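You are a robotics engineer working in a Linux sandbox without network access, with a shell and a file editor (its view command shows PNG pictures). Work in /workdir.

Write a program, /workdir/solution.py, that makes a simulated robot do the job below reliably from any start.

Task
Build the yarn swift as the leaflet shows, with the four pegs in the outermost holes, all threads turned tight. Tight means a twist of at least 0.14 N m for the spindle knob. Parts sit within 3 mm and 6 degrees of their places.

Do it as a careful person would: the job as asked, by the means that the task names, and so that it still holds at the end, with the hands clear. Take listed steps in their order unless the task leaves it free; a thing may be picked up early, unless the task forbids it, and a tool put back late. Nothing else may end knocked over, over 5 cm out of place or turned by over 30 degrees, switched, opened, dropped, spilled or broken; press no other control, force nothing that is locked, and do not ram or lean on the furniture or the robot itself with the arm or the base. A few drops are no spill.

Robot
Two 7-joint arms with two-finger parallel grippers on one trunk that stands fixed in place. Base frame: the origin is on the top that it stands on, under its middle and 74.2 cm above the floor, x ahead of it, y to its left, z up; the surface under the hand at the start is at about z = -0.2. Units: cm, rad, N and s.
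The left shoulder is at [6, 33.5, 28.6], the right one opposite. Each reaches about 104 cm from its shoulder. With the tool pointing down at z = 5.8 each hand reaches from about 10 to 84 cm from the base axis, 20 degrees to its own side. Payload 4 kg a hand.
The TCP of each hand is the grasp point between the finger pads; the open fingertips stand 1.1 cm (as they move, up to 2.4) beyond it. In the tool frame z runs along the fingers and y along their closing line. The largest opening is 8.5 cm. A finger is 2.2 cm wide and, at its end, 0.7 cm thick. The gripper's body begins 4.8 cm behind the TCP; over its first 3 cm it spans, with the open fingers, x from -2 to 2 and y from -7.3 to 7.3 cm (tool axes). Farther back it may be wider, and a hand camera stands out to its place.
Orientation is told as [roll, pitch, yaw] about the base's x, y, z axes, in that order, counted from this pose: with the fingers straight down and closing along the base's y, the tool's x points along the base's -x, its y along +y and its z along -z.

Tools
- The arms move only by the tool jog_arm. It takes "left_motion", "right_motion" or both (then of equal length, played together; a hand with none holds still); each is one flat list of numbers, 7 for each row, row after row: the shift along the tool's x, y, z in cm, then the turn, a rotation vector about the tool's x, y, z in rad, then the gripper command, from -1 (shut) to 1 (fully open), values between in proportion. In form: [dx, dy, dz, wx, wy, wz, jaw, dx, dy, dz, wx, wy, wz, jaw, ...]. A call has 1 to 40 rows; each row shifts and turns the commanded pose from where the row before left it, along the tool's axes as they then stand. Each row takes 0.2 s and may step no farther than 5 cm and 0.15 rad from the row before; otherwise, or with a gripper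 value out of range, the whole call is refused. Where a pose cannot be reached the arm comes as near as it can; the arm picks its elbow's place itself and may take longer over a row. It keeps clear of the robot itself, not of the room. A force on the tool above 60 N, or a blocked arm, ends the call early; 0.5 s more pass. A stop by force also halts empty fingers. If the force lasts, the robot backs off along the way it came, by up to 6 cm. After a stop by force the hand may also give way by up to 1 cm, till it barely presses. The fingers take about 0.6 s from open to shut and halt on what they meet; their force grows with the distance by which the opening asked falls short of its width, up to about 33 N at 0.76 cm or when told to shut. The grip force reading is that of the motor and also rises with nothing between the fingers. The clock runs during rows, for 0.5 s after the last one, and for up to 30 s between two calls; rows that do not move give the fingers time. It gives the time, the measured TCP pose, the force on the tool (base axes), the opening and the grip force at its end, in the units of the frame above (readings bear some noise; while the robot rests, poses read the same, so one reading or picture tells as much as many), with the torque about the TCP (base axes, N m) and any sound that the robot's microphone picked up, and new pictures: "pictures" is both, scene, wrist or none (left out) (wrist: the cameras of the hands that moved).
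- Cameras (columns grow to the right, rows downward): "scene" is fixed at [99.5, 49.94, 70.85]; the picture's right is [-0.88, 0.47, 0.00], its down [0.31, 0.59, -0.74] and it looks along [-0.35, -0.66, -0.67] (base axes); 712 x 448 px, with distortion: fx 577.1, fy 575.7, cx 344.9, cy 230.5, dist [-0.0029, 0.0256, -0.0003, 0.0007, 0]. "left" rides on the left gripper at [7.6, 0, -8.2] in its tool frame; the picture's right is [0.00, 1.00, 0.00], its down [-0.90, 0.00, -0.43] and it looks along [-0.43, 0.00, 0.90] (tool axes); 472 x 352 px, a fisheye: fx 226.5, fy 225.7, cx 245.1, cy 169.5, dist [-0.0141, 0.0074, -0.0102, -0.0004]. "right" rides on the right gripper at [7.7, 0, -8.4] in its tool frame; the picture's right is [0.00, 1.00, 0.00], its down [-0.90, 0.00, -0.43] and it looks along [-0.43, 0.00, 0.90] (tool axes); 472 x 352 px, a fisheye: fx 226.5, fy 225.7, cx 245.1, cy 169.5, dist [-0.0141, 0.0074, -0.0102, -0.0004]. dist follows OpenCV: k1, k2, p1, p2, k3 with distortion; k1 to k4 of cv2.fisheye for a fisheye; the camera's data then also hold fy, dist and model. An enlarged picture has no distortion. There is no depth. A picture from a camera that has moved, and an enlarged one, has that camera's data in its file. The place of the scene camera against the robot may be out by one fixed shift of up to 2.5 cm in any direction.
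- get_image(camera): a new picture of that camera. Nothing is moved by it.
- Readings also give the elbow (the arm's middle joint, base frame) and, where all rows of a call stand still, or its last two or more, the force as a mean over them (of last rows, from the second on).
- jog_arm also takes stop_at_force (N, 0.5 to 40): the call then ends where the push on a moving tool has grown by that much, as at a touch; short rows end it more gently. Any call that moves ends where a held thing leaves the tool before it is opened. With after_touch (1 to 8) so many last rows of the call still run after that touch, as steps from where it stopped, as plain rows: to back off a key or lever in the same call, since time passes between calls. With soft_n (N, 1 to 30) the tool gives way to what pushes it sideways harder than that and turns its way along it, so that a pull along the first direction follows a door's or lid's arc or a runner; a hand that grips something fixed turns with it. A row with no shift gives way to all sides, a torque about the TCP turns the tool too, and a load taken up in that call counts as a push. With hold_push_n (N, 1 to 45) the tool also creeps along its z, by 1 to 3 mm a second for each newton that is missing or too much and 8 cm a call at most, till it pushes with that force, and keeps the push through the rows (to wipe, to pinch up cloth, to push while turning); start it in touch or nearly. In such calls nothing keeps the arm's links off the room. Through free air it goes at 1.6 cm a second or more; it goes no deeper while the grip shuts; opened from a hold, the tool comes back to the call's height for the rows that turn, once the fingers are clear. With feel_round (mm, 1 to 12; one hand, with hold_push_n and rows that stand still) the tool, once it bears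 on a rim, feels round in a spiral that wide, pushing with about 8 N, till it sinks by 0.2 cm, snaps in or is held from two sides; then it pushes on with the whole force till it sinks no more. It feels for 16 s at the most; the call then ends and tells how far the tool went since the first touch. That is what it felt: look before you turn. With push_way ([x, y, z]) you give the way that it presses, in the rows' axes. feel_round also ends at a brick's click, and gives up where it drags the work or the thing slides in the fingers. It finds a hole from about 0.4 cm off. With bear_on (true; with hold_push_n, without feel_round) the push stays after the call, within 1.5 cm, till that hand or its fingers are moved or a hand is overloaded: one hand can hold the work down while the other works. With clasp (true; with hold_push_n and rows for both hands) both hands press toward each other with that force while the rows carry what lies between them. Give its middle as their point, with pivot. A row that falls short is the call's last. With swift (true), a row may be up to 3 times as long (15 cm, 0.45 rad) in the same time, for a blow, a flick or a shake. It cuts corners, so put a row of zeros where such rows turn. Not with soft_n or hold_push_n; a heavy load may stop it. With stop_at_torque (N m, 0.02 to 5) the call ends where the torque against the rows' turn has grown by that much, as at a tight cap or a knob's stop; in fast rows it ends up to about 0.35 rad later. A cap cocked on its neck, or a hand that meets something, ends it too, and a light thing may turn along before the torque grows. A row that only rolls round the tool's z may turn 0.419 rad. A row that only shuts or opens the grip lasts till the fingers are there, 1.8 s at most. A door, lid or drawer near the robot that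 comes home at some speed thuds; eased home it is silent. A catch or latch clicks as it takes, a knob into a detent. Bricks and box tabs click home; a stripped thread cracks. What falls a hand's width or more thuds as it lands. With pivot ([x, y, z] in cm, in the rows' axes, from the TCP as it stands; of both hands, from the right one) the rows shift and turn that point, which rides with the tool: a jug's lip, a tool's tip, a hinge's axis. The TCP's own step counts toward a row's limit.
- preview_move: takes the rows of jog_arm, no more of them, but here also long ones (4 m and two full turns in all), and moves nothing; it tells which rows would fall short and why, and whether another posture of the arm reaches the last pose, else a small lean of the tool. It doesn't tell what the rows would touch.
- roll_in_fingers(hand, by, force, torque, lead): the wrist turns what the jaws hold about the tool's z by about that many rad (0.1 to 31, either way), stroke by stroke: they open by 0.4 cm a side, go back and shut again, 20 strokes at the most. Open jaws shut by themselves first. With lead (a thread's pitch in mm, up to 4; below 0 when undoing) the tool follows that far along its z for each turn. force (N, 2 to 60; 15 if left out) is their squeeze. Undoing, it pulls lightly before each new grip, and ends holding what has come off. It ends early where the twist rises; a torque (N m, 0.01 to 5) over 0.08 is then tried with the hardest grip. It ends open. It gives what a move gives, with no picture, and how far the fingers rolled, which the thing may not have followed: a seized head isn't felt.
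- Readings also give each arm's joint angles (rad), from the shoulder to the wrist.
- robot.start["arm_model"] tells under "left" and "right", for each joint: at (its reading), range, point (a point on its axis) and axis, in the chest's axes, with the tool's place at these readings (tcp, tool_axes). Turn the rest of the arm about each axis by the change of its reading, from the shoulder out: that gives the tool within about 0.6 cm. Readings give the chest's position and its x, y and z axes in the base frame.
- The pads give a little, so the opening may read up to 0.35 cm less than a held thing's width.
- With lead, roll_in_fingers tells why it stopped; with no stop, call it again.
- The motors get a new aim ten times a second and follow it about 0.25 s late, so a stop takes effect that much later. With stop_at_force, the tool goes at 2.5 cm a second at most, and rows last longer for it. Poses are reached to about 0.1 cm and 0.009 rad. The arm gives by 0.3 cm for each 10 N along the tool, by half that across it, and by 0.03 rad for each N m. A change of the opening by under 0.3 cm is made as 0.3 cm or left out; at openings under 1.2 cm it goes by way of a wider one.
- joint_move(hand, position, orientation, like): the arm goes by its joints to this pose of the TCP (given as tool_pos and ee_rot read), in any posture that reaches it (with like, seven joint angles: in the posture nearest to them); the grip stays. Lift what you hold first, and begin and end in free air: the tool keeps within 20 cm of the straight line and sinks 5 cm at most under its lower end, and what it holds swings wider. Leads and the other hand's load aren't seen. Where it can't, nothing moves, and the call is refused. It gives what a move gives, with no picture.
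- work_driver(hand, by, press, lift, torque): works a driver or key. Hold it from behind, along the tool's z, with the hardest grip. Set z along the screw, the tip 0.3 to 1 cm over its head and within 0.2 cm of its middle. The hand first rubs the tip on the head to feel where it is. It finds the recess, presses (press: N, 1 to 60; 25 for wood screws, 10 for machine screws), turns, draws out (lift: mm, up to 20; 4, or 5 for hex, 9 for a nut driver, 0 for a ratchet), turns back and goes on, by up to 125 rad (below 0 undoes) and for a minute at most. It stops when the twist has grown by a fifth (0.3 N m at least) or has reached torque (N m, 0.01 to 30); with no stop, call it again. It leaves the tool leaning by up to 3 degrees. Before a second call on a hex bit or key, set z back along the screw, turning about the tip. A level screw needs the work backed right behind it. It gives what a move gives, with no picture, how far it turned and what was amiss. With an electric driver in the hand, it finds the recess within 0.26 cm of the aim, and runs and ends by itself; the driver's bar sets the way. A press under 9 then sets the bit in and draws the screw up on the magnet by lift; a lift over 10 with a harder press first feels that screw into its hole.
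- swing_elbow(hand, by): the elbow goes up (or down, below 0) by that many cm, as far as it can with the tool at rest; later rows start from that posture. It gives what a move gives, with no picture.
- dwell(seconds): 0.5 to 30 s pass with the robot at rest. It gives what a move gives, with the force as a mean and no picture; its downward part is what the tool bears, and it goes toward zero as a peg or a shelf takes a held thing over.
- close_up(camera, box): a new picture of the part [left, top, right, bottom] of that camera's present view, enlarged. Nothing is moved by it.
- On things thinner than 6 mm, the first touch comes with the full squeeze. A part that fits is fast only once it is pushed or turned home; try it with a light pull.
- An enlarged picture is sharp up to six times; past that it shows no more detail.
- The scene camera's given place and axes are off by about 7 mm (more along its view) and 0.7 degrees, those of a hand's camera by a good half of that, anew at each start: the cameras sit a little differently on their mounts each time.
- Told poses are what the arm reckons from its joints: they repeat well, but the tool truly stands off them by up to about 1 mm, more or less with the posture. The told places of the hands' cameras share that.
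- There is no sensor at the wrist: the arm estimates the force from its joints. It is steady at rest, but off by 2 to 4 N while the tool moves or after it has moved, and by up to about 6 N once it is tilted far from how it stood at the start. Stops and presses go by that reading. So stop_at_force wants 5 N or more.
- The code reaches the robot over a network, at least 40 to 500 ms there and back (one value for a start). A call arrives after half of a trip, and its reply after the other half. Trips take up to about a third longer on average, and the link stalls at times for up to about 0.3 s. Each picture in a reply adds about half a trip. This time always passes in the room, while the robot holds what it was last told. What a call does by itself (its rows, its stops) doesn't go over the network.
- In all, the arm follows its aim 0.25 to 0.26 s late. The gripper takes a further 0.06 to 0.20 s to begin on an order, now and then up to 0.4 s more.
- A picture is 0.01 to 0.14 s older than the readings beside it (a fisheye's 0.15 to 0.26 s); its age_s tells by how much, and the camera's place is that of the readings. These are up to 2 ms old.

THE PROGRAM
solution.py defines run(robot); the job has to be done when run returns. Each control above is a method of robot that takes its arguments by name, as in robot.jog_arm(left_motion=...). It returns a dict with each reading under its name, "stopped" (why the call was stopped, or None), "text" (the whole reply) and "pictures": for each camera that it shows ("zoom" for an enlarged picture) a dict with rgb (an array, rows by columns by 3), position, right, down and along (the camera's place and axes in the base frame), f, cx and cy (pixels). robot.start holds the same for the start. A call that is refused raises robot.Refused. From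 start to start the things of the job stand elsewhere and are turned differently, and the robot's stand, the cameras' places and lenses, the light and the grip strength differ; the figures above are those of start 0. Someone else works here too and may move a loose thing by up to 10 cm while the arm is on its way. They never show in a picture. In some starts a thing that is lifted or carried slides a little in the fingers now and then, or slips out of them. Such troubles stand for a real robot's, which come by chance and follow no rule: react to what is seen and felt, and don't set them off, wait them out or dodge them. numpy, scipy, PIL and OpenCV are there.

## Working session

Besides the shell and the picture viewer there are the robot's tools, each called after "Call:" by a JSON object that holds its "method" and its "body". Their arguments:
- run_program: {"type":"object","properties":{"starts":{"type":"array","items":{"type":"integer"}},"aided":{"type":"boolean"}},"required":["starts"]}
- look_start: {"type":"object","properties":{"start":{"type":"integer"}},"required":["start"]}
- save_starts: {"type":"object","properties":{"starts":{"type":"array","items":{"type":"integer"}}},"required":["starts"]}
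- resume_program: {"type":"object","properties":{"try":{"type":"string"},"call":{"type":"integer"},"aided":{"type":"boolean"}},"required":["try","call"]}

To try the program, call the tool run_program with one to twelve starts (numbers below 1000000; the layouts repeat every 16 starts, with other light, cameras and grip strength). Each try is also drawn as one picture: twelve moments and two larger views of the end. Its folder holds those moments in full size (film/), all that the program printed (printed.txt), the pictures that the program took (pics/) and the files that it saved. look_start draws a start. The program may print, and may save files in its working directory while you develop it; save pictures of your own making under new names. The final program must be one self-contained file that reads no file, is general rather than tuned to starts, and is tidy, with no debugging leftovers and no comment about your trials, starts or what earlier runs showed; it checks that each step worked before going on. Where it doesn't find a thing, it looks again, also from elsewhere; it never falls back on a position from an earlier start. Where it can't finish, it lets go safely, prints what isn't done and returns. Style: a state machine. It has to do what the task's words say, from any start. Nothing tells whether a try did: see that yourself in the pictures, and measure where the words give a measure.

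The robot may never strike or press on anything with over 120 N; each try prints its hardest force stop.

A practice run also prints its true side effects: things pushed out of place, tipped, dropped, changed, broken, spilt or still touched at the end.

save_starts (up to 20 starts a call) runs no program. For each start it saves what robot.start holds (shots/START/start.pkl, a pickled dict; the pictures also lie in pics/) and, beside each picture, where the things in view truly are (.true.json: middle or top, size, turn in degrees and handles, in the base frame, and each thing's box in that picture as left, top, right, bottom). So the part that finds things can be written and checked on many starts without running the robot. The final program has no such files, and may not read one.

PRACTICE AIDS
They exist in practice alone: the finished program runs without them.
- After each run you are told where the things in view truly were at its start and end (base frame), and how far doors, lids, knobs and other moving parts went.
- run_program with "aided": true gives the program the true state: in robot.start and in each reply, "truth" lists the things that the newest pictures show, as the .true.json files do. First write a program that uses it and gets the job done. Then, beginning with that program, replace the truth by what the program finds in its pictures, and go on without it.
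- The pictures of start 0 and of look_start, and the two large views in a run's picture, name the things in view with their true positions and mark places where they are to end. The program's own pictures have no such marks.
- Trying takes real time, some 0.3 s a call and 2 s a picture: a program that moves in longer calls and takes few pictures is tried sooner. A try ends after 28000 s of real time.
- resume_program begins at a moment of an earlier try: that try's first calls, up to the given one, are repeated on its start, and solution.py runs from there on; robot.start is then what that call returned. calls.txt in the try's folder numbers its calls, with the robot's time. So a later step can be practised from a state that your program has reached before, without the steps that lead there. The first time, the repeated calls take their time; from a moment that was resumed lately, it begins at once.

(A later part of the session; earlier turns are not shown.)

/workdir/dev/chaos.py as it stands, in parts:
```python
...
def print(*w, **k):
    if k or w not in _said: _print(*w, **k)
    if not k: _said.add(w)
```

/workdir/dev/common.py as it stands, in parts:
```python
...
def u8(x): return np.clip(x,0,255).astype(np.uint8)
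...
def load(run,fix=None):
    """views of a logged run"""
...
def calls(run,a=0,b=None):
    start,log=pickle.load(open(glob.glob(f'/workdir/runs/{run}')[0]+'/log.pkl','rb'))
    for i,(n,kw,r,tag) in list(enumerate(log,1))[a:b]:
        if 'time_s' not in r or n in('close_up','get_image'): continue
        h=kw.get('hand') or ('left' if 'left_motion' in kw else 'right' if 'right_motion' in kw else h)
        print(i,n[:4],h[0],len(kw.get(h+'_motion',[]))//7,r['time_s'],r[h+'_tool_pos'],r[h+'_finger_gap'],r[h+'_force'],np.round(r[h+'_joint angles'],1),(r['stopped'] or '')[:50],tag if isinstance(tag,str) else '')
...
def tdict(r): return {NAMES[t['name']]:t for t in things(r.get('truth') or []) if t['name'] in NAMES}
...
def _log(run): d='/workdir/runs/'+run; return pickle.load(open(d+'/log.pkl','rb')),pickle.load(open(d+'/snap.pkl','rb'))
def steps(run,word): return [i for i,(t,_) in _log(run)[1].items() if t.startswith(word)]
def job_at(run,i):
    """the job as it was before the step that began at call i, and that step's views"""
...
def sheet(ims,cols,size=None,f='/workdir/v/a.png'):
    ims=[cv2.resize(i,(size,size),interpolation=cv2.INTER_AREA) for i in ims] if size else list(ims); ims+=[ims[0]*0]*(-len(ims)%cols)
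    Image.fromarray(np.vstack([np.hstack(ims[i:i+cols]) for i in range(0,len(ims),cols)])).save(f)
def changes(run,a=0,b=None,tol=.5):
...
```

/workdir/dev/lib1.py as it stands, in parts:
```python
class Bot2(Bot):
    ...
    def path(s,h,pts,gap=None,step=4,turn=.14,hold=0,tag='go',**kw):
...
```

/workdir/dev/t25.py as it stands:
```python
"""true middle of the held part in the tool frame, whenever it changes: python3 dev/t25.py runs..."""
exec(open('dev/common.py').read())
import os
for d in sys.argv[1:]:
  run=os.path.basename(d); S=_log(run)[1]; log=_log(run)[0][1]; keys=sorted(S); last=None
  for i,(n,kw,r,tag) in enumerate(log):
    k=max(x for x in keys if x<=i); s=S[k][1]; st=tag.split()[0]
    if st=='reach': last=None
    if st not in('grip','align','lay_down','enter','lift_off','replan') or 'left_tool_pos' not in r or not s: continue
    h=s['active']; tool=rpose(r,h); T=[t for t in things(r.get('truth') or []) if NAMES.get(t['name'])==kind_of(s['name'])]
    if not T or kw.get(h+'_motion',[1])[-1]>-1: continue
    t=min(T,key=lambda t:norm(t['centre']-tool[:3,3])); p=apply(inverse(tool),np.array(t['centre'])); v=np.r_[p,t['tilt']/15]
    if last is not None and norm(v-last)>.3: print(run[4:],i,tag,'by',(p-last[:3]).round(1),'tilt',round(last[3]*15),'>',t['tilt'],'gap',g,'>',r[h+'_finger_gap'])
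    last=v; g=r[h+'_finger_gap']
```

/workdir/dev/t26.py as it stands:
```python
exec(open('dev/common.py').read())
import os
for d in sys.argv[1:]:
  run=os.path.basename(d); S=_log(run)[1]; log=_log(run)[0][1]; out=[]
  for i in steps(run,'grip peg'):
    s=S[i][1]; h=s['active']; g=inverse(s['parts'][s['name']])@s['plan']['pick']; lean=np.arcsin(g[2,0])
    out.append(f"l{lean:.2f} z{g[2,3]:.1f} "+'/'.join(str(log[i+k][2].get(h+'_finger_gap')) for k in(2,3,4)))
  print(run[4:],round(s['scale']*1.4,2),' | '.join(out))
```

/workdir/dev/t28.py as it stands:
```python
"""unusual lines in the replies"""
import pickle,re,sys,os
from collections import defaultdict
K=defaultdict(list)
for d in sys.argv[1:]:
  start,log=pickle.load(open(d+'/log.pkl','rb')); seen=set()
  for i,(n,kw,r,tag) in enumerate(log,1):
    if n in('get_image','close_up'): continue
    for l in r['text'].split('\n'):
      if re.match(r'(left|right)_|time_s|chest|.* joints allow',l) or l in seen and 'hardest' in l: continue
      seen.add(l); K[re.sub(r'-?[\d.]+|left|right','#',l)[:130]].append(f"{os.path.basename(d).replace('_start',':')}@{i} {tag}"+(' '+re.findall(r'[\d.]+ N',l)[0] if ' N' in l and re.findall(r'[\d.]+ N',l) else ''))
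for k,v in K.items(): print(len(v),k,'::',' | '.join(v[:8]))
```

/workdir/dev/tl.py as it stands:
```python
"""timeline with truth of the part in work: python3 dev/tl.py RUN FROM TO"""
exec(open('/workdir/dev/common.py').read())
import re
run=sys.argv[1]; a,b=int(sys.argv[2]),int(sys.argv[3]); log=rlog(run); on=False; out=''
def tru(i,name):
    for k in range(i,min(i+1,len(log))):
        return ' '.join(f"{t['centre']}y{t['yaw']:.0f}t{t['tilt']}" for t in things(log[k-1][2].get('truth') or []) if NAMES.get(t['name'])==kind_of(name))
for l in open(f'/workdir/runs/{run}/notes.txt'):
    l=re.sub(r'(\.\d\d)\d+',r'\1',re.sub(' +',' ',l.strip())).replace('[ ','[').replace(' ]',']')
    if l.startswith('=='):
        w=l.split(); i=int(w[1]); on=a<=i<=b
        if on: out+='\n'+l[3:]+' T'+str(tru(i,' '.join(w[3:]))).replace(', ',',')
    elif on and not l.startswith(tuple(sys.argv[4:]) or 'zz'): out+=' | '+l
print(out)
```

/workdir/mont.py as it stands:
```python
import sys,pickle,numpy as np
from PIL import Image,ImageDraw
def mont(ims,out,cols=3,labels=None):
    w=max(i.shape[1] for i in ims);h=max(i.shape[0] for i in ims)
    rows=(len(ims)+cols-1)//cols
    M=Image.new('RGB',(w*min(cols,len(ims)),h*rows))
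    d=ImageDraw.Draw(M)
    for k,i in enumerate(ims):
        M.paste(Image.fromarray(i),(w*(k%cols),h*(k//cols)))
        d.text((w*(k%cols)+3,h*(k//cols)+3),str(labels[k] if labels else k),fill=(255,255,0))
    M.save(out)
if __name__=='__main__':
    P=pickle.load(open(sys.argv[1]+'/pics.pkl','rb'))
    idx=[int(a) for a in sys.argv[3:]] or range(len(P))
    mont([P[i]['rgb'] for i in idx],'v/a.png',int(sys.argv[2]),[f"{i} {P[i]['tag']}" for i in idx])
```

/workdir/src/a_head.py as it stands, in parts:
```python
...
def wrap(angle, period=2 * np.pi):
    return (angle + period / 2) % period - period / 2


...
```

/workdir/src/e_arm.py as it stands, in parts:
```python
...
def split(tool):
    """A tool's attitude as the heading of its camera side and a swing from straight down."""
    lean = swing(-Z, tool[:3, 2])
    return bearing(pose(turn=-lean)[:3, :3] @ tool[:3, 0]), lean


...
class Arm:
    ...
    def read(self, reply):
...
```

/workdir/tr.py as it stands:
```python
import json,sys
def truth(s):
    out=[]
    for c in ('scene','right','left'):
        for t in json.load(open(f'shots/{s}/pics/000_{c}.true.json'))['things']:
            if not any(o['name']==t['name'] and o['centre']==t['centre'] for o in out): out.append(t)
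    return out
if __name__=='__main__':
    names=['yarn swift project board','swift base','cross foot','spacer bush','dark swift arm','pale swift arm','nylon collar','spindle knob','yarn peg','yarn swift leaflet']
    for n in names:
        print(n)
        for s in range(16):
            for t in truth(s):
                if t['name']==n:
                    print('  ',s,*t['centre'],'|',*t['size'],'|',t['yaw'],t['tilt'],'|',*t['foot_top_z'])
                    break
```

```bash
cd /workdir; ls shots | head -3; ls shots/0 shots/0/pics; python3 -c "
import json,glob
d=json.load(open(glob.glob('shots/0/pics/*scene*.true.json')[0]))
print(d.keys() if isinstance(d,dict) else '')
for t in (d['things'] if isinstance(d,dict) else d): print(t)
" | cut -c1-260; ls v
```

```text
0
1
10
shots/0:
pics
start.pkl

shots/0/pics:
000_left.json
000_left.png
000_left.true.json
000_right.json
000_right.png
000_right.true.json
000_scene.json
000_scene.png
000_scene.true.json
dict_keys(['time_s', 'things'])
{'name': 'cross foot', 'centre': [76.2, -40.5, 1.6], 'size': [25.4, 3.5, 2.0], 'yaw': 97.0, 'tilt': 20, 'foot_top_z': [-0.2, 3.4], 'box': [192, 149, 269, 227]}
{'name': 'spacer bush', 'centre': [70.6, -10.2, 2.1], 'size': [3.1, 3.0, 2.7], 'yaw': -25.0, 'tilt': 0, 'foot_top_z': [0.7, 3.5], 'box': [313, 259, 332, 284]}
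{'name': 'dark swift arm', 'centre': [51.5, -20.7, 1.7], 'size': [39.1, 3.5, 2.0], 'yaw': 90.0, 'tilt': 0, 'foot_top_z': [0.7, 2.7], 'box': [332, 146, 457, 276]}
{'name': 'pale swift arm', 'centre': [44.9, -25.6, 1.7], 'size': [39.1, 3.5, 2.0], 'yaw': 94.0, 'tilt': 0, 'foot_top_z': [0.7, 2.7], 'box': [343, 129, 477, 242]}
{'name': 'nylon collar', 'centre': [68.0, -24.9, 1.2], 'size': [2.9, 2.8, 1.0], 'yaw': -100.0, 'tilt': 0, 'foot_top_z': [0.7, 1.7], 'box': [292, 213, 308, 227]}
{'name': 'yarn peg', 'centre': [65.9, 24.7, 6.6], 'size': [2.1, 2.1, 10.9], 'yaw': 93.0, 'tilt': 0, 'foot_top_z': [1.1, 12.1], 'box': [469, 385, 497, 438]}
{'name': 'yarn peg', 'centre': [59.1, 24.3, 6.6], 'size': [2.1, 2.1, 10.9], 'yaw': 93.0, 'tilt': 0, 'foot_top_z': [1.1, 12.1], 'box': [508, 359, 539, 412]}
{'name': 'yarn peg', 'centre': [52.2, 23.9, 6.6], 'size': [2.1, 2.1, 10.9], 'yaw': 93.0, 'tilt': 0, 'foot_top_z': [1.1, 12.1], 'box': [545, 336, 578, 388]}
{'name': 'yarn peg', 'centre': [45.4, 23.5, 6.6], 'size': [2.1, 2.1, 10.9], 'yaw': 93.0, 'tilt': 0, 'foot_top_z': [1.1, 12.1], 'box': [579, 315, 614, 366]}
{'name': 'spindle knob', 'centre': [60.9, -38.3, 1.8], 'size': [3.3, 3.3, 2.1], 'yaw': -6.0, 'tilt': 0, 'foot_top_z': [0.7, 2.9], 'box': [295, 160, 312, 178]}
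{'name': 'yarn swift project board', 'centre': [57.8, -12.2, 1.2], 'size': [80.1, 32.2, 2.9], 'yaw': 93.0, 'tilt': 0, 'foot_top_z': [-0.2, 2.7], 'box': [217, 120, 632, 462]}
{'name': 'yarn swift leaflet', 'centre': [24.7, -30.4, 12.9], 'size': [41.5, 19.0, 26.2], 'yaw': 85.0, 'tilt': 0, 'foot_top_z': [-0.2, 26.0], 'box': [388, -1, 587, 216]}
{'name': 'swift base', 'centre': [56.9, 2.5, 5.2], 'size': [25.4, 3.5, 9.0], 'yaw': 93.0, 'tilt': 0, 'foot_top_z': [0.7, 9.7], 'box': [380, 241, 498, 359]}
{'name': 'duster', 'centre': [36.9, 42.6, 1.3], 'corners': [[24.4, 38.7, -0.1], [34.9, 28.7, 0.0], [44.5, 44.7, 1.6], [40.3, 52.8, 1.9]], 'top_z': 5.9, 'own_corners': [[42.8, 40.9, 1.0], [41.7, 49.1, -0.2], [29.2, 35.6, -0.2], [34.9, 28.7, 0.0]], 'lies_open': 
a.png
b.png
c.png
m0.png
m1.png
m2.png
m3.png
r10.png
r6.png
```

View /workdir/start0/pics/000_scene.png

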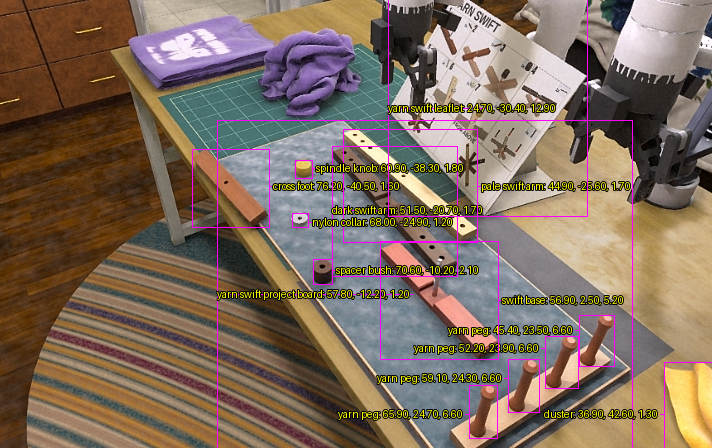

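```bash
cd /workdir && ls runs | head -12; ls runs/001*/pics | head -20; ls pics | head -40
```

```text
002_start4
003_start14
004_start14
005_start14
006_start14
007_start14
008_start14
009_start14
010_start14
011_start14
012_start14
014_start0ls: cannot access 'runs/001*/pics': No such file or directory
```

```bash
cd /workdir && export OMP_NUM_THREADS=1 OPENBLAS_NUM_THREADS=1; cat > dev/t35.py <<'E'
"""turn of the dark arm against the base (minus 45) after each part; base's own turn"""
exec(open('/workdir/dev/common.py').read())
import os
for d in sys.argv[1:]:
    log=_log(os.path.basename(d))[0][1]; L={}; out={}; b0=None
    for n,kw,r,tag in log:
        L.update(tdict(r)); w=tag.split(' ',1)
        if 'base' in L and b0 is None: b0=L['base']['yaw']
        if w[0] in('check','finish') and w[1] not in('cross foot','bush'): out[w[1]]=round(wrap(L['dark arm']['yaw']-L['base']['yaw']-45,180))
    print(os.path.basename(d),list(out.values()),'base',round(wrap(L['base']['yaw']-b0,360)))
E
python3 dev/t35.py runs/02[346]_*; python3 dev/t28.py runs/026_* | cut -c1-220 | tail -20; python3 dev/t26.py runs/026_* | cut -c1-200
```

```text
023_start0 [1, 0, 0, 1, 1, 1, 1, 1] base -4
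023_start1 [0, 0, 0, 0, 0, 0, 0, 0] base -10
023_start10 [] base 0
023_start11 [0, 0, 0, 3, 3, 3, 3, 3] base -1
023_start12 [0, -62, -62] base -4
023_start13 [0, 0, 0] base 0
023_start2 [0, 0, 0, 1, 1, 1, 1, 1] base -2
023_start3 [0, 0, 0, 1, 1, 1, 0, 0] base 0
023_start6 [0, 0, 0] base 0
023_start7 [0, -1, -1, 0, 0, 0, 0, 0] base -4
023_start8 [0, 0, 0, 4, 4, 4, 3, 3] base -20
023_start9 [0, 1, 1, 2, 2, 2, 2, 2] base -11
024_start10 [0, -1, -1, 0, -1, -1, 0, 0] base 0
024_start12 [0, 1, 1, 5, 4] base -37
024_start13 [0, 0, 0, 1, 1, 1, 1, 2] base -2
024_start14 [0, 0, 1, 3, 3, 3, 3, 3] base -13
024_start15 [0, -1, -1, 0, 0, 1, 0, 0] base -1
024_start34 [-1, -1, -1, 1, 1, 1, 1, 1] base -2
024_start35 [0, 0, 0, 0, 0, 0, 0, 0] base 1
024_start4 [0, 0, 0, 0, 0, 0, 0, 0] base 0
024_start42 [0, 0, 0, 3, 3, 3, 3, 3] base -12
024_start47 [0, 0, 0, 1, 1, 1, 1] base -7
024_start5 [0, 0, 0, 2, 2, 2, 2, 2] base -4
024_start6 [0, 0, 0, 2, 2, 2, 2, 2] base -3
026_start48 [1, 0, 0, 66, 66, 66, 66] base -164
026_start49 [0, 0, 0, -1, -1, -1, -1] base 3
026_start51 [0, 0, 0, 1, 1, 1, 1] base 64
026_start55 [-1, -1, -1] base -4
026_start56 [0, 0] base 0
026_start57 [0, 0, 0] base 0
026_start60 [0, 0, 0, -1, -1, -1, -2] base -3
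026_start61 [0, 0, 0, 2, 2, 2, 1, 1] base -7
18 stopped in row # (# hand): the force on the tool changed by as much as was asked; the commanded pose now lies on the row's line, a :: 026:48@212 lower dark arm | 026:48@213 lower dark arm | 026:49@88 lower cross foot 
14 stopped in row # (# hand): the torque grew by the amount asked; the commanded pose is now the measured one :: 026:48@380 screw_on knob | 026:48@387 screw_on knob | 026:49@365 screw_on knob | 026:49@372 screw_on knob |
1 heard: thud :: 026:49@494 align peg 4
1 heard: thud, thud :: 026:49@495 recover peg 4
start48 1.37 l0.15 z5.2 1.59/1.59/1.59 | l0.15 z5.2 1.59/1.59/1.59 | l0.15 z5.2 1.59/1.59/1.59 | l0.15 z5.2 1.59/1.59/0.0
start49 1.32 l0.15 z5.1 1.6/1.6/1.6 | l0.35 z5.0 1.28/1.28/1.28 | l0.15 z5.1 1.6/1.6/1.6 | l0.15 z5.1 1.6/1.6/0.0
start51 1.32 l0.15 z5.1 1.47/1.47/1.47 | l0.15 z5.1 1.47/1.47/1.47 | l0.15 z5.1 1.47/1.47/1.47 | l0.15 z5.1 1.47/1.47/0.0 | l-1.57 z3.9 1.28/1.28/1.28
start55 1.32 
start56 1.32 
start57 1.32 
start60 1.31 l0.15 z5.1 1.6/1.6/1.6 | l0.15 z5.1 1.48/1.48/1.48 | l0.15 z5.1 1.48/1.48/1.48 | l0.15 z5.1 1.48/1.48/0.0
start61 1.3 l0.15 z5.0 1.57/1.57/1.57 | l0.15 z5.0 1.57/1.57/1.57 | l0.15 z5.0 1.57/1.57/1.57 | l0.15 z5.0 1.57/1.57/0.0 | l-1.57 z3.9 1.29/1.29/1.29 | l0.80 z4.5 1.29/1.29/1.29
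```

```bash
cd /workdir && export OMP_NUM_THREADS=1 OPENBLAS_NUM_THREADS=1; cat dev/t26.py; python3 dev/t26.py runs/02[034]_* | cut -c1-140; cat > dev/x.py <<'E'
exec(open('/workdir/dev/common.py').read())
ims=[]
for run,k in(('026_start49',0),('026_start49',1),('026_start51',0),('024_start12',0)):
    i=steps(run,'align peg')[k]; j,V=job_at(run,i); ims.append(u8(V[0].rgb))
sheet(ims,4,450)
E
python3 dev/x.py
```

```text
exec(open('dev/common.py').read())
import os
for d in sys.argv[1:]:
  run=os.path.basename(d); S=_log(run)[1]; log=_log(run)[0][1]; out=[]
  for i in steps(run,'grip peg'):
    s=S[i][1]; h=s['active']; g=inverse(s['parts'][s['name']])@s['plan']['pick']; lean=np.arcsin(g[2,0])
    out.append(f"l{lean:.2f} z{g[2,3]:.1f} "+'/'.join(str(log[i+k][2].get(h+'_finger_gap')) for k in(2,3,4)))
  print(run[4:],round(s['scale']*1.4,2),' | '.join(out))
start14 1.32 l0.15 z6.2 1.43/1.43/1.43 | l0.35 z6.1 1.39/1.39/1.39 | l0.15 z6.2 1.56/1.56/1.56 | l0.15 z6.2 1.5/1.5/1.5
start4 1.34 l0.15 z6.2 1.55/1.55/1.55 | l0.15 z6.2 1.6/1.6/1.6 | l0.15 z6.2 1.6/1.6/1.6 | l0.15 z6.2 1.51/1.51/1.51
start5 1.36 l0.15 z6.3 1.52/1.52/1.52 | l0.15 z6.3 1.52/1.52/1.52 | l0.15 z6.3 1.52/1.52/1.52 | l0.15 z6.3 1.52/1.52/1.52
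start0 1.37 l0.15 z6.3 1.52/1.52/1.52 | l0.15 z6.3 1.52/1.52/1.52 | l0.15 z6.3 1.52/1.52/1.52 | l0.15 z6.3 1.52/1.52/1.52
start1 1.32 l0.15 z6.2 1.55/1.55/1.55 | l0.15 z6.2 1.55/1.55/1.55 | l0.15 z6.2 1.55/1.55/1.55 | l0.15 z6.2 1.55/1.55/1.55
start10 1.32 
start11 1.35 l0.15 z6.3 1.54/1.54/1.54 | l0.15 z6.3 1.54/1.54/1.54 | l0.15 z6.3 1.6/1.6/1.63 | l0.15 z6.3 1.63/1.63/1.63
start12 1.35 
start13 1.35 
start2 1.32 l0.15 z6.2 1.47/1.47/1.47 | l0.15 z6.2 1.47/1.47/1.47 | l0.15 z6.2 1.47/1.47/1.47 | l0.15 z6.2 1.47/1.47/1.47
start3 1.31 l0.15 z6.1 1.48/1.48/1.48 | l0.15 z6.1 1.48/1.48/1.48 | l0.15 z6.1 1.48/1.48/1.48 | l0.15 z6.1 1.48/1.48/1.48
start6 1.31 
start7 1.3 l0.15 z6.1 1.48/1.48/1.48 | l0.15 z6.1 1.48/1.45/1.48 | l0.15 z6.1 1.48/1.48/1.48 | l0.15 z6.1 1.48/1.48/1.48
start8 1.3 l0.15 z6.1 1.56/1.56/1.56 | l0.15 z6.1 1.56/1.56/1.56 | l0.15 z6.1 1.56/1.56/1.56 | l0.15 z6.1 1.56/1.56/1.56
start9 1.37 l0.15 z6.3 1.61/1.61/1.61 | l0.15 z6.3 1.64/1.64/1.64 | l0.15 z6.3 1.64/1.64/1.64 | l0.15 z6.3 1.64/1.64/1.64
start10 1.31 l0.35 z6.0 1.4/1.4/1.4 | l0.15 z6.1 1.56/1.56/1.56 | l0.15 z6.1 1.56/1.56/1.56 | l0.15 z6.1 1.48/1.48/1.48
start12 1.31 l0.15 z6.1 1.52/1.52/1.52 | l0.15 z6.1 1.6/1.41/1.41
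start13 1.3 l0.15 z6.1 1.48/1.48/1.48 | l0.15 z6.1 1.48/1.48/1.48 | l0.15 z6.1 1.52/1.52/1.52 | l0.15 z6.1 1.4/1.4/1.4
start14 1.32 l0.15 z6.2 1.5/1.5/1.5 | l0.15 z6.2 1.53/1.53/1.53 | l0.15 z6.2 1.5/1.5/1.5 | l0.15 z6.2 1.5/1.5/1.5
start15 1.39 l0.15 z6.4 1.63/1.63/1.63 | l0.15 z6.4 1.63/1.63/1.63 | l0.15 z6.4 1.63/1.63/1.63 | l0.15 z6.4 1.63/1.63/1.63
start34 1.32 l0.15 z6.2 1.47/1.47/1.47 | l0.15 z6.2 1.47/1.47/1.47 | l0.15 z6.2 1.47/1.47/1.47 | l0.15 z6.2 1.47/1.47/1.47
start35 1.31 l0.15 z6.1 1.48/1.48/1.48 | l0.15 z6.1 1.48/1.48/1.48 | l0.15 z6.1 1.48/1.48/1.48 | l0.15 z6.1 1.48/1.48/1.48
start4 1.34 l0.15 z6.2 1.6/1.6/1.6 | l0.15 z6.2 1.6/1.6/1.6 | l0.15 z6.2 1.6/1.6/1.6 | l0.15 z6.2 1.6/1.6/1.6
start42 1.3 l0.35 z6.0 1.28/1.28/1.28 | l0.15 z6.1 1.48/1.48/1.48 | l0.15 z6.1 1.56/1.56/1.56 | l0.15 z6.1 1.48/1.48/1.48
start47 1.39 l0.15 z6.4 1.64/1.67/1.67 | l0.15 z6.4 1.64/1.64/1.64 | l0.15 z6.4 1.64/1.64/1.64 | l0.15 z6.4 1.64/0.0/3.01
start5 1.36 l0.15 z6.3 1.52/1.52/1.52 | l0.15 z6.3 1.52/1.52/1.52 | l0.15 z6.3 1.52/1.52/1.52 | l0.15 z6.3 1.52/1.52/1.52
start6 1.35 l0.35 z6.2 1.44/1.44/1.44 | l0.15 z6.3 1.6/1.6/1.6 | l0.15 z6.3 1.6/1.6/1.6 | l0.15 z6.3 1.6/1.6/1.6
```

View /workdir/v/a.png

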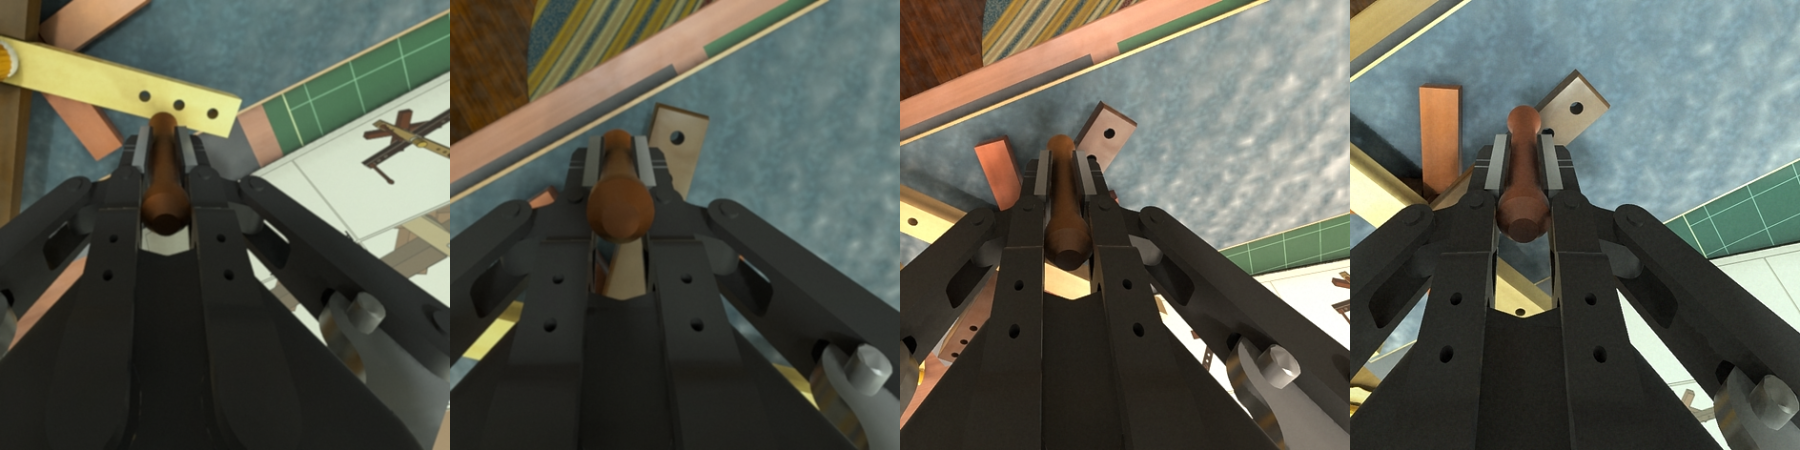

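```bash
cd /workdir && export OMP_NUM_THREADS=1 OPENBLAS_NUM_THREADS=1; grep -n "peg 4" runs/026_start51/notes.txt | head -12; python3 - <<'E'
exec(open('/workdir/dev/common.py').read())
i=steps('026_start51','recover peg 4')[0]
import subprocess
print(subprocess.run(f'python3 dev/tl.py 026_start51 {i} {i+32}',shell=True,capture_output=True,text=True).stdout)
changes('026_start51',i)
calls('026_start51',i+10,i+36)
E
```

```text
279:inspect peg 4 [71.187 42.234  5.651] 0.0 -> [71.286 42.158  5.745] 0.0 0.59
280:plan peg 4 left True 0.0 [71.044 42.104  7.055] [50.01  35.326 11.472]
281:== 490 reach peg 4
283:== 492 grip peg 4
284:== 496 align peg 4
286:== 497 recover peg 4
287:== 498 choose peg 4
290:inspect peg 4 [62.312 41.02   5.276] 0.0 -> [57.946 35.837  1.04 ] 1.58 0.38
291:inspect peg 4 [57.946 35.837  1.04 ] 0.38 -> [57.955 35.887  1.098] 1.6 0.45
292:plan peg 4 left False 4.3 [57.77  35.779  2.851] [57.401  0.117  2.804]
293:== 511 reach peg 4
295:== 513 grip peg 4

497 recover peg 4 T[57.9,35.9,1.0]y110t91 [74.0,31.7,10.1]y66t0 [46.7,11.7,10.1]y51t0 [70.3,7.9,10.1]y51t0
498 choose peg 4 T[57.9,35.9,1.0]y110t91 [74.0,31.7,10.1]y66t0 [46.7,11.7,10.1]y51t0 [70.3,7.9,10.1]y51t0 | swift base [60.34 21.76 0.01] -0.0 0.38 | swift dark arm [60.34 21.63 0.01] 0.0 0.52 | inspect peg 4 [62.31 41.02 5.27] 0.0 -> [57.94 35.83 1.04] 1.58 0.38 | inspect peg 4 [57.94 35.83 1.04] 0.38 -> [57.95 35.88 1.09] 1.6 0.45 | plan peg 4 left False 4.3 [57.77 35.77 2.85] [57.40 0.11 2.80]
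511 reach peg 4 T[57.9,35.9,1.0]y110t91 [74.0,31.7,10.1]y66t0 [46.7,11.7,10.1]y51t0 [70.3,7.9,10.1]y51t0 | reach [0.03 0.04 0.] 0.43
513 grip peg 4 T[57.9,35.9,1.0]y110t91 [74.0,31.7,10.1]y66t0 [46.7,11.7,10.1]y51t0 [70.3,7.9,10.1]y51t0
517 lay_down peg 4 T[57.9,35.8,3.1]y114t91 [74.0,31.7,10.1]y66t0 [46.7,11.7,10.1]y51t0 [70.3,7.9,10.1]y51t0 | load [-0.08 -0.05 -0.03] [0. 0.02 -0.00] 0.39
524 choose peg 4 T[57.5,0.2,1.0]y129t91 [61.4,25.6,1.0]y-47t91 [81.3,-3.9,10.0]y163t4 [66.7,22.9,1.0]y-52t91 | swift base [59.87 22.40 0.01] -35.8 0.07 | inspect base [60.34 21.76 4.33] 0.0 -> [64.93 6.27 5.31] 0.09 0.18 | inspect base [64.93 6.27 5.31] 0.18 -> [72.24 14.64 3.53] 0.03 0.12 | elbow left 4.0 [40. 48.6 47.79] [41.17 45.04 48.33] [0.02 -0.07 -0.04] | inspect base [77.64 33.40 3.09] 0.25 -> [76.02 41.77 4.64] 0.03 0.13 | inspect base [83.38 -8.23 3.35] 0.23 -> [77.87 -2.24 4.24] 0.2 0.07 | SETBACK the base is nowhere in sight

518 lay_down peg 4 1011.5 cross foot [61.9, 15.6, 4.5] y10.0 t22 spacer bush [62.7, 15.0, 6.6] y-6.0 t22 dark swift arm [63.4, 14.6, 8.7] y147.0 t27 pale swift arm [63.4, 14.6, 8.7] y-124.0 t27 nylon collar [63.9, 14.2, 10.1] y150.0 t23 spindle knob [64.4, 13.9, 11.5] y85.0 t23 swift base [63.0, 14.8, 7.6] y95.0 t23
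519 lay_down peg 4 1013.7 cross foot [65.5, 7.4, 2.8] y49.0 t11 spacer bush [66.0, 7.4, 5.0] y32.0 t12 dark swift arm [66.4, 7.5, 7.3] y-172.0 t16 pale swift arm [66.4, 7.5, 7.3] y-83.0 t16 nylon collar [66.8, 7.5, 8.7] y-170.0 t12 spindle knob [67.0, 7.5, 10.2] y126.0 t12 swift base [66.1, 7.5, 6.1] y136.0 t12
520 lay_down peg 4 1015.7 cross foot [66.8, 4.9, 0.9] y61.0 t0 spacer bush [66.8, 4.8, 3.2] y49.0 t0 dark swift arm [66.8, 4.8, 5.4] y-130.0 t0 pale swift arm [66.8, 4.8, 5.4] y-40.0 t0 nylon collar [66.8, 4.9, 6.8] y-132.0 t0 spindle knob [66.8, 4.8, 8.5] y141.0 t0 swift base [66.8, 4.8, 4.3] y151.0 t0
523 lay_down peg 4 1018.7 dark swift arm [66.8, 4.8, 5.6] y-129.0 t5 pale swift arm [66.8, 4.8, 5.5] y-39.0 t5
524 lay_down peg 4 1019.7 dark swift arm [66.7, 4.8, 5.5] y-121.0 t3 pale swift arm [66.8, 4.8, 5.5] y-30.0 t3 nylon collar [66.7, 4.8, 6.9] y-128.0 t3
549 choose peg 4 1057.3 dark swift arm [66.9, 4.8, 5.4] y-134.0 t0 pale swift arm [66.9, 4.8, 5.4] y-45.0 t0 nylon collar [66.9, 4.8, 6.8] y-143.0 t0
508 jog_ l 10 991.1 [52.39, 36.33, 9.75] 8.51 [1.0, -0.2, 1.1] [ 0.5  0.6  0.5  1.9  0.1  0.5 -1.2]  choose peg 4
510 jog_ l 7 993.2 [61.09, 31.29, 9.78] 8.51 [1.2, -0.8, 0.1] [ 0.5  0.8  0.5  1.6  0.   0.7 -1.2]  choose peg 4
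512 jog_ l 8 1001.5 [57.73, 35.76, 6.73] 8.51 [0.0, -0.8, 0.5] [-0.   0.7  0.1  1.6 -0.   0.8 -0.4]  reach peg 4
514 jog_ l 2 1003.4 [57.83, 35.8, 6.74] 2.91 [0.2, -0.9, 0.8] [-0.   0.7  0.1  1.6 -0.   0.8 -0.4]  grip peg 4
515 jog_ l 11 1006.2 [57.88, 35.81, 2.85] 2.91 [-0.2, -1.5, 1.0] [-0.   0.8  0.1  1.6 -0.   0.7 -0.4]  grip peg 4
516 jog_ l 1 1007.4 [57.88, 35.8, 2.84] 1.28 [-0.2, -1.5, 1.0] [-0.   0.8  0.1  1.6 -0.   0.7 -0.4]  grip peg 4
517 jog_ l 6 1009.1 [57.84, 35.82, 4.99] 1.28 [-0.6, -1.6, -0.6] [-0.   0.8  0.1  1.6 -0.   0.7 -0.4]  grip peg 4
518 jog_ l 9 1011.5 [57.73, 23.93, 14.65] 1.28 [-0.4, -0.6, -1.9] [ 0.2  0.6  0.1  1.5 -0.   1.  -0.7]  lay_down peg 4
519 jog_ l 8 1013.7 [57.5, 10.03, 10.98] 1.28 [-0.4, 0.2, -1.6] [ 0.5  0.8  0.1  1.4 -0.1  1.  -1. ]  lay_down peg 4
520 jog_ l 7 1015.7 [57.47, 0.13, 4.83] 1.25 [-1.3, -1.1, -0.1] [ 0.6  1.   0.1  1.2 -0.1  1.  -1.2]  lay_down peg 4
522 jog_ l 2 1017.0 [57.49, 0.15, 4.83] 1.25 [-1.0, -1.7, -0.3] [ 0.6  1.   0.1  1.2 -0.1  1.  -1.2]  lay_down peg 4
523 jog_ l 8 1018.7 [57.56, 0.19, 4.1] 1.25 [-1.6, -2.0, 3.6] [ 0.6  1.   0.1  1.2 -0.1  1.  -1.2] stopped in row 6 (left hand): the force on the too lay_down peg 4
524 jog_ l 1 1019.7 [57.57, 0.2, 4.12] 2.91 [-1.2, -1.9, 2.2] [ 0.6  1.   0.1  1.2 -0.1  1.  -1.2]  lay_down peg 4
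525 jog_ l 2 1020.7 [57.48, 0.19, 6.06] 2.91 [-0.7, -1.4, 1.2] [ 0.6  0.9  0.1  1.2 -0.1  1.  -1.2]  choose peg 4
526 jog_ l 12 1023.7 [57.11, 26.03, 18.36] 8.51 [1.2, -1.6, 0.8] [ 0.3  0.4  0.1  1.8  0.2  0.6 -0.7]  choose peg 4
528 jog_ l 7 1025.8 [59.98, 16.42, 18.34] 8.51 [-0.3, -0.9, 0.7] [ 0.5  0.5  0.2  1.6  0.2  0.7 -0.8]  choose peg 4
530 jog_ l 7 1030.2 [56.95, 25.96, 16.21] 8.51 [0.0, -1.1, 1.3] [ 0.4  0.5  0.2  1.8  0.2  0.5 -0.7]  choose peg 4
532 jog_ l 7 1032.3 [59.84, 16.39, 16.17] 8.51 [-0.9, 0.4, 0.6] [ 0.5  0.6  0.2  1.6  0.2  0.7 -0.8]  choose peg 4
```

```bash
cd /workdir && export OMP_NUM_THREADS=1 OPENBLAS_NUM_THREADS=1; for r in runs/02[0-6]_*; do awk -v r=$(basename $r) '/^==/{s=$0} /SETBACK/ && /left the tool|in the fingers|no longer/{print r, s, substr($0,9,70)}' $r/notes.txt 2>/dev/null; done; cat dev/t31.py; python3 dev/t25.py runs/02[0346]_* | cut -c1-200 | head -40
```

```text
020_start4 == 151 align dark arm stopped in row 6 (left hand): the held thing left the tool; the comman
023_start6 == 217 align knob it has slid too far in the fingers
023_start6 == 240 align knob it has slid too far in the fingers
023_start6 == 263 align knob it has slid too far in the fingers
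023_start6 == 286 align knob it has slid too far in the fingers
023_start6 == 309 align knob it has slid too far in the fingers
024_start4 == 75 align cross foot stopped in row 4 (right hand): the held thing left the tool; the comma
024_start4 == 204 align pale arm stopped in row 7 (left hand): the held thing left the tool; the comman
024_start42 == 162 align pale arm stopped in row 5 (left hand): the held thing left the tool; the comman
024_start47 == 410 grip peg 4 stopped in row 6 (left hand): the held thing left the tool; the comman
024_start6 == 68 reach cross foot it is no longer where it was
026_start48 == 115 reach cross foot it is no longer where it was
026_start57 == 139 reach collar it is no longer where it was
"""planner on randomly dropped parts: python3 dev/t31.py NAME COUNT"""
exec(open('dev/common.py').read())
class Fake: pass
ims=[]; rng=np.random.default_rng(int((sys.argv+['0'])[3])); name=sys.argv[1]; res=Counter(); t0=time.time()
for it in range(int(sys.argv[2])):
    st=it%16; r=Fake(); r.start=pickle.load(open(f'shots/{st}/start.pkl','rb')); arms=Arm(r,'left'),Arm(r,'right')
    T=truth(st); B,s=tboard(T); b=Bench(Body(kit(s)['board'],B),s); n=name if name!='peg' else PEGS[rng.integers(4)]
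    for t in T:
        if t['name'] in NAMES and 'peg' not in t['name']: b.parts[NAMES[t['name']]]=tbody(t,b.kit).at(pose(at_height(t['centre'],B[2,3]),Z*np.radians(t['yaw'])))
    for m,f in zip(PEGS,b.rack_places()): b.parts[m]=Body(b.kit['peg'],f)
    for m in list(STACK)+list(PEGS):
        if m==n: break
        b.parts[m]=b.parts[m].at(b.seats(m)[0]); b.fitted.append(m)
    p0=b.parts[n].place; roll=rng.choice({'peg':[np.pi/2],'collar':[0],'bush':[0,np.pi/2],'knob':[0,np.pi/2,np.pi]}.get(name,[np.pi/2,np.pi])); R=b.relief(n); R=Relief(b.board,b.without(n),(0,0))
    while 1:
        body=resting(b.parts[n].shape,(pose(turn=rng.uniform(0,7)*Z)@pose(turn=roll*X))[:3,:3]); body=body.at(shifted(body.pose,at_height(p0+rng.normal(size=3)*5,B[2,3])))
        if R.lift(body.skin,0.2,0)<.1 and min(distance_to(b.without(n)[1:],body.skin))>0: break
    b.parts[n]=body; out=[]; d=(st,n,round(roll,1),apply(inverse(B),body.middle).round()[:2],round(np.degrees(bearing((inverse(B)@body.pose)[:3,2]))))
    for k in range(6):
        try: p=plan_for(arms,b,n,True)
        except Setback as e: 
            out.append('FAIL'); R=b.relief(n); sh=b.parts[n].shape; S=[b.parts[n].pose@t for t in symmetries(n,sh)]
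            out.append(sum(best_stance(a,S,g[-1][1],R,grip_width(sh))[1] is not None for a in arms for g in grips(n,sh,False))); out.append(len(list(b.lay_bys(n))))
            H=u8(b.relief().heights*14+30)[::-1]; c=R.cells(apply(R.frame,b.parts[n].middle[None]))[0]; ims.append(H[500-c[1]-80:500-c[1]+80,c[0]-80:c[0]+80]); break
        b.parts[n]=body.at(p.put@inverse(p.pick)@b.parts[n].pose); out.append(f'{p.arm.side[0]}{p.cost:.1f}')
        if p.final: break
    res['FAIL' if 'FAIL' in out else len(out)]+=1
    if 'FAIL' in out or len(out)>3: print(*d,out)
ims and sheet(ims,8); print(name,res,round(time.time()-t0))
start4 151 align dark arm by [4.4 1.3 3.8] tilt 0 > 0 gap 3.44 > 0.0
start1 218 lay_down knob by [ 0.1  0.1 -0.1] tilt 30 > 2 gap 3.17 > 3.17
start11 75 lay_down dark arm by [-0.1  0.1  0.4] tilt 0 > 0 gap 3.49 > 3.49
start12 95 lay_down cross foot by [0.  0.1 0. ] tilt 23 > 18 gap 3.5 > 3.5
start12 171 align dark arm by [-0.3 -0.1  0.5] tilt 0 > 5 gap 3.34 > 3.34
start12 199 align pale arm by [-0.   0.1  1.5] tilt 0 > 8 gap 3.34 > 3.34
start12 203 enter pale arm by [-0.  0.  0.] tilt 8 > 0 gap 3.34 > 3.34
start13 106 align bush by [-0.  -0.1 -0. ] tilt 90 > 180 gap 2.96 > 2.96
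start2 98 align cross foot by [-0.1  0.1  0.3] tilt 0 > 3 gap 3.4 > 3.4
start3 166 enter pale arm by [-0.1  0.   0.4] tilt 1 > 4 gap 3.36 > 3.36
start7 149 align dark arm by [-0.1 -0.1  0.4] tilt 0 > 2 gap 3.35 > 3.35
start8 105 align cross foot by [-0.1 -0.   0.2] tilt 0 > 3 gap 3.35 > 3.35
start12 173 align dark arm by [-0.2 -0.   0.5] tilt 0 > 5 gap 3.34 > 3.34
start12 186 align dark arm by [-0.4 -0.   0.7] tilt 1 > 8 gap 3.34 > 3.34
start12 188 enter dark arm by [ 0. -0. -0.] tilt 8 > 1 gap 3.34 > 3.34
start12 390 grip peg 2 by [-1.6  0.1 -0.2] tilt 0 > 11 gap 1.6 > 1.41
start12 418 replan peg 2 by [0. 0. 0.] tilt 12 > 23 gap 1.41 > 1.41
start12 422 align peg 2 by [-0.  0.  0.] tilt 23 > 11 gap 1.37 > 1.37
start12 449 replan peg 2 by [ 0.1 -0.   0. ] tilt 12 > 23 gap 1.37 > 1.37
start12 453 align peg 2 by [ 0. -0.  0.] tilt 23 > 11 gap 1.37 > 1.37
start12 480 replan peg 2 by [-0.  -0.1  0. ] tilt 12 > 23 gap 1.41 > 1.41
start12 484 align peg 2 by [-0.   0.   0.1] tilt 23 > 12 gap 1.41 > 1.41
start13 120 align bush by [-0. -0.  0.] tilt 90 > 179 gap 2.96 > 2.96
start14 164 align pale arm by [-0.4 -0.1  0.3] tilt 0 > 3 gap 3.4 > 3.4
start35 74 align cross foot by [-0.1  0.1  0.3] tilt 0 > 2 gap 3.37 > 3.37
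start35 76 align cross foot by [-0.2  0.   0.3] tilt 2 > 5 gap 3.37 > 3.37
start35 80 enter cross foot by [-0.2 -0.   0.3] tilt 2 > 5 gap 3.37 > 3.37
start4 75 align cross foot by [-5.4  1.6  4.9] tilt 0 > 0 gap 3.44 > 0.0
start4 175 align dark arm by [-0.2  0.   0.5] tilt 0 > 4 gap 3.44 > 3.44
start4 204 align pale arm by [1.2 3.2 8.6] tilt 0 > 0 gap 3.44 > 0.0
start42 162 align pale arm by [1.5 3.2 6.2] tilt 0 > 0 gap 3.36 > 0.0
start47 76 align cross foot by [-0.1  0.   0.5] tilt 0 > 5 gap 3.56 > 3.56
start47 80 enter cross foot by [ 0.1 -0.   0.1] tilt 5 > 0 gap 3.56 > 3.56
start47 413 grip peg 4 by [-1.7  0.   1.6] tilt 0 > 16 gap 1.64 > 0.0
start48 100 lay_down cross foot by [0.3 0.3 5.3] tilt 22 > 0 gap 3.6 > 0.0
start48 164 align bush by [-1.1  0.   1.7] tilt 0 > 0 gap 3.09 > 2.97
start48 165 replan bush by [ 0.1  0.  -0. ] tilt 0 > 10 gap 2.97 > 2.97
start48 169 align bush by [0. 0. 0.] tilt 10 > 1 gap 2.97 > 2.97
start48 302 align knob by [-0.1  1.1  2. ] tilt 0 > 0 gap 3.27 > 0.0
start48 503 align peg 4 by [-4.2 -0.4  5.3] tilt 0 > 91 gap 1.59 > 0.0
```

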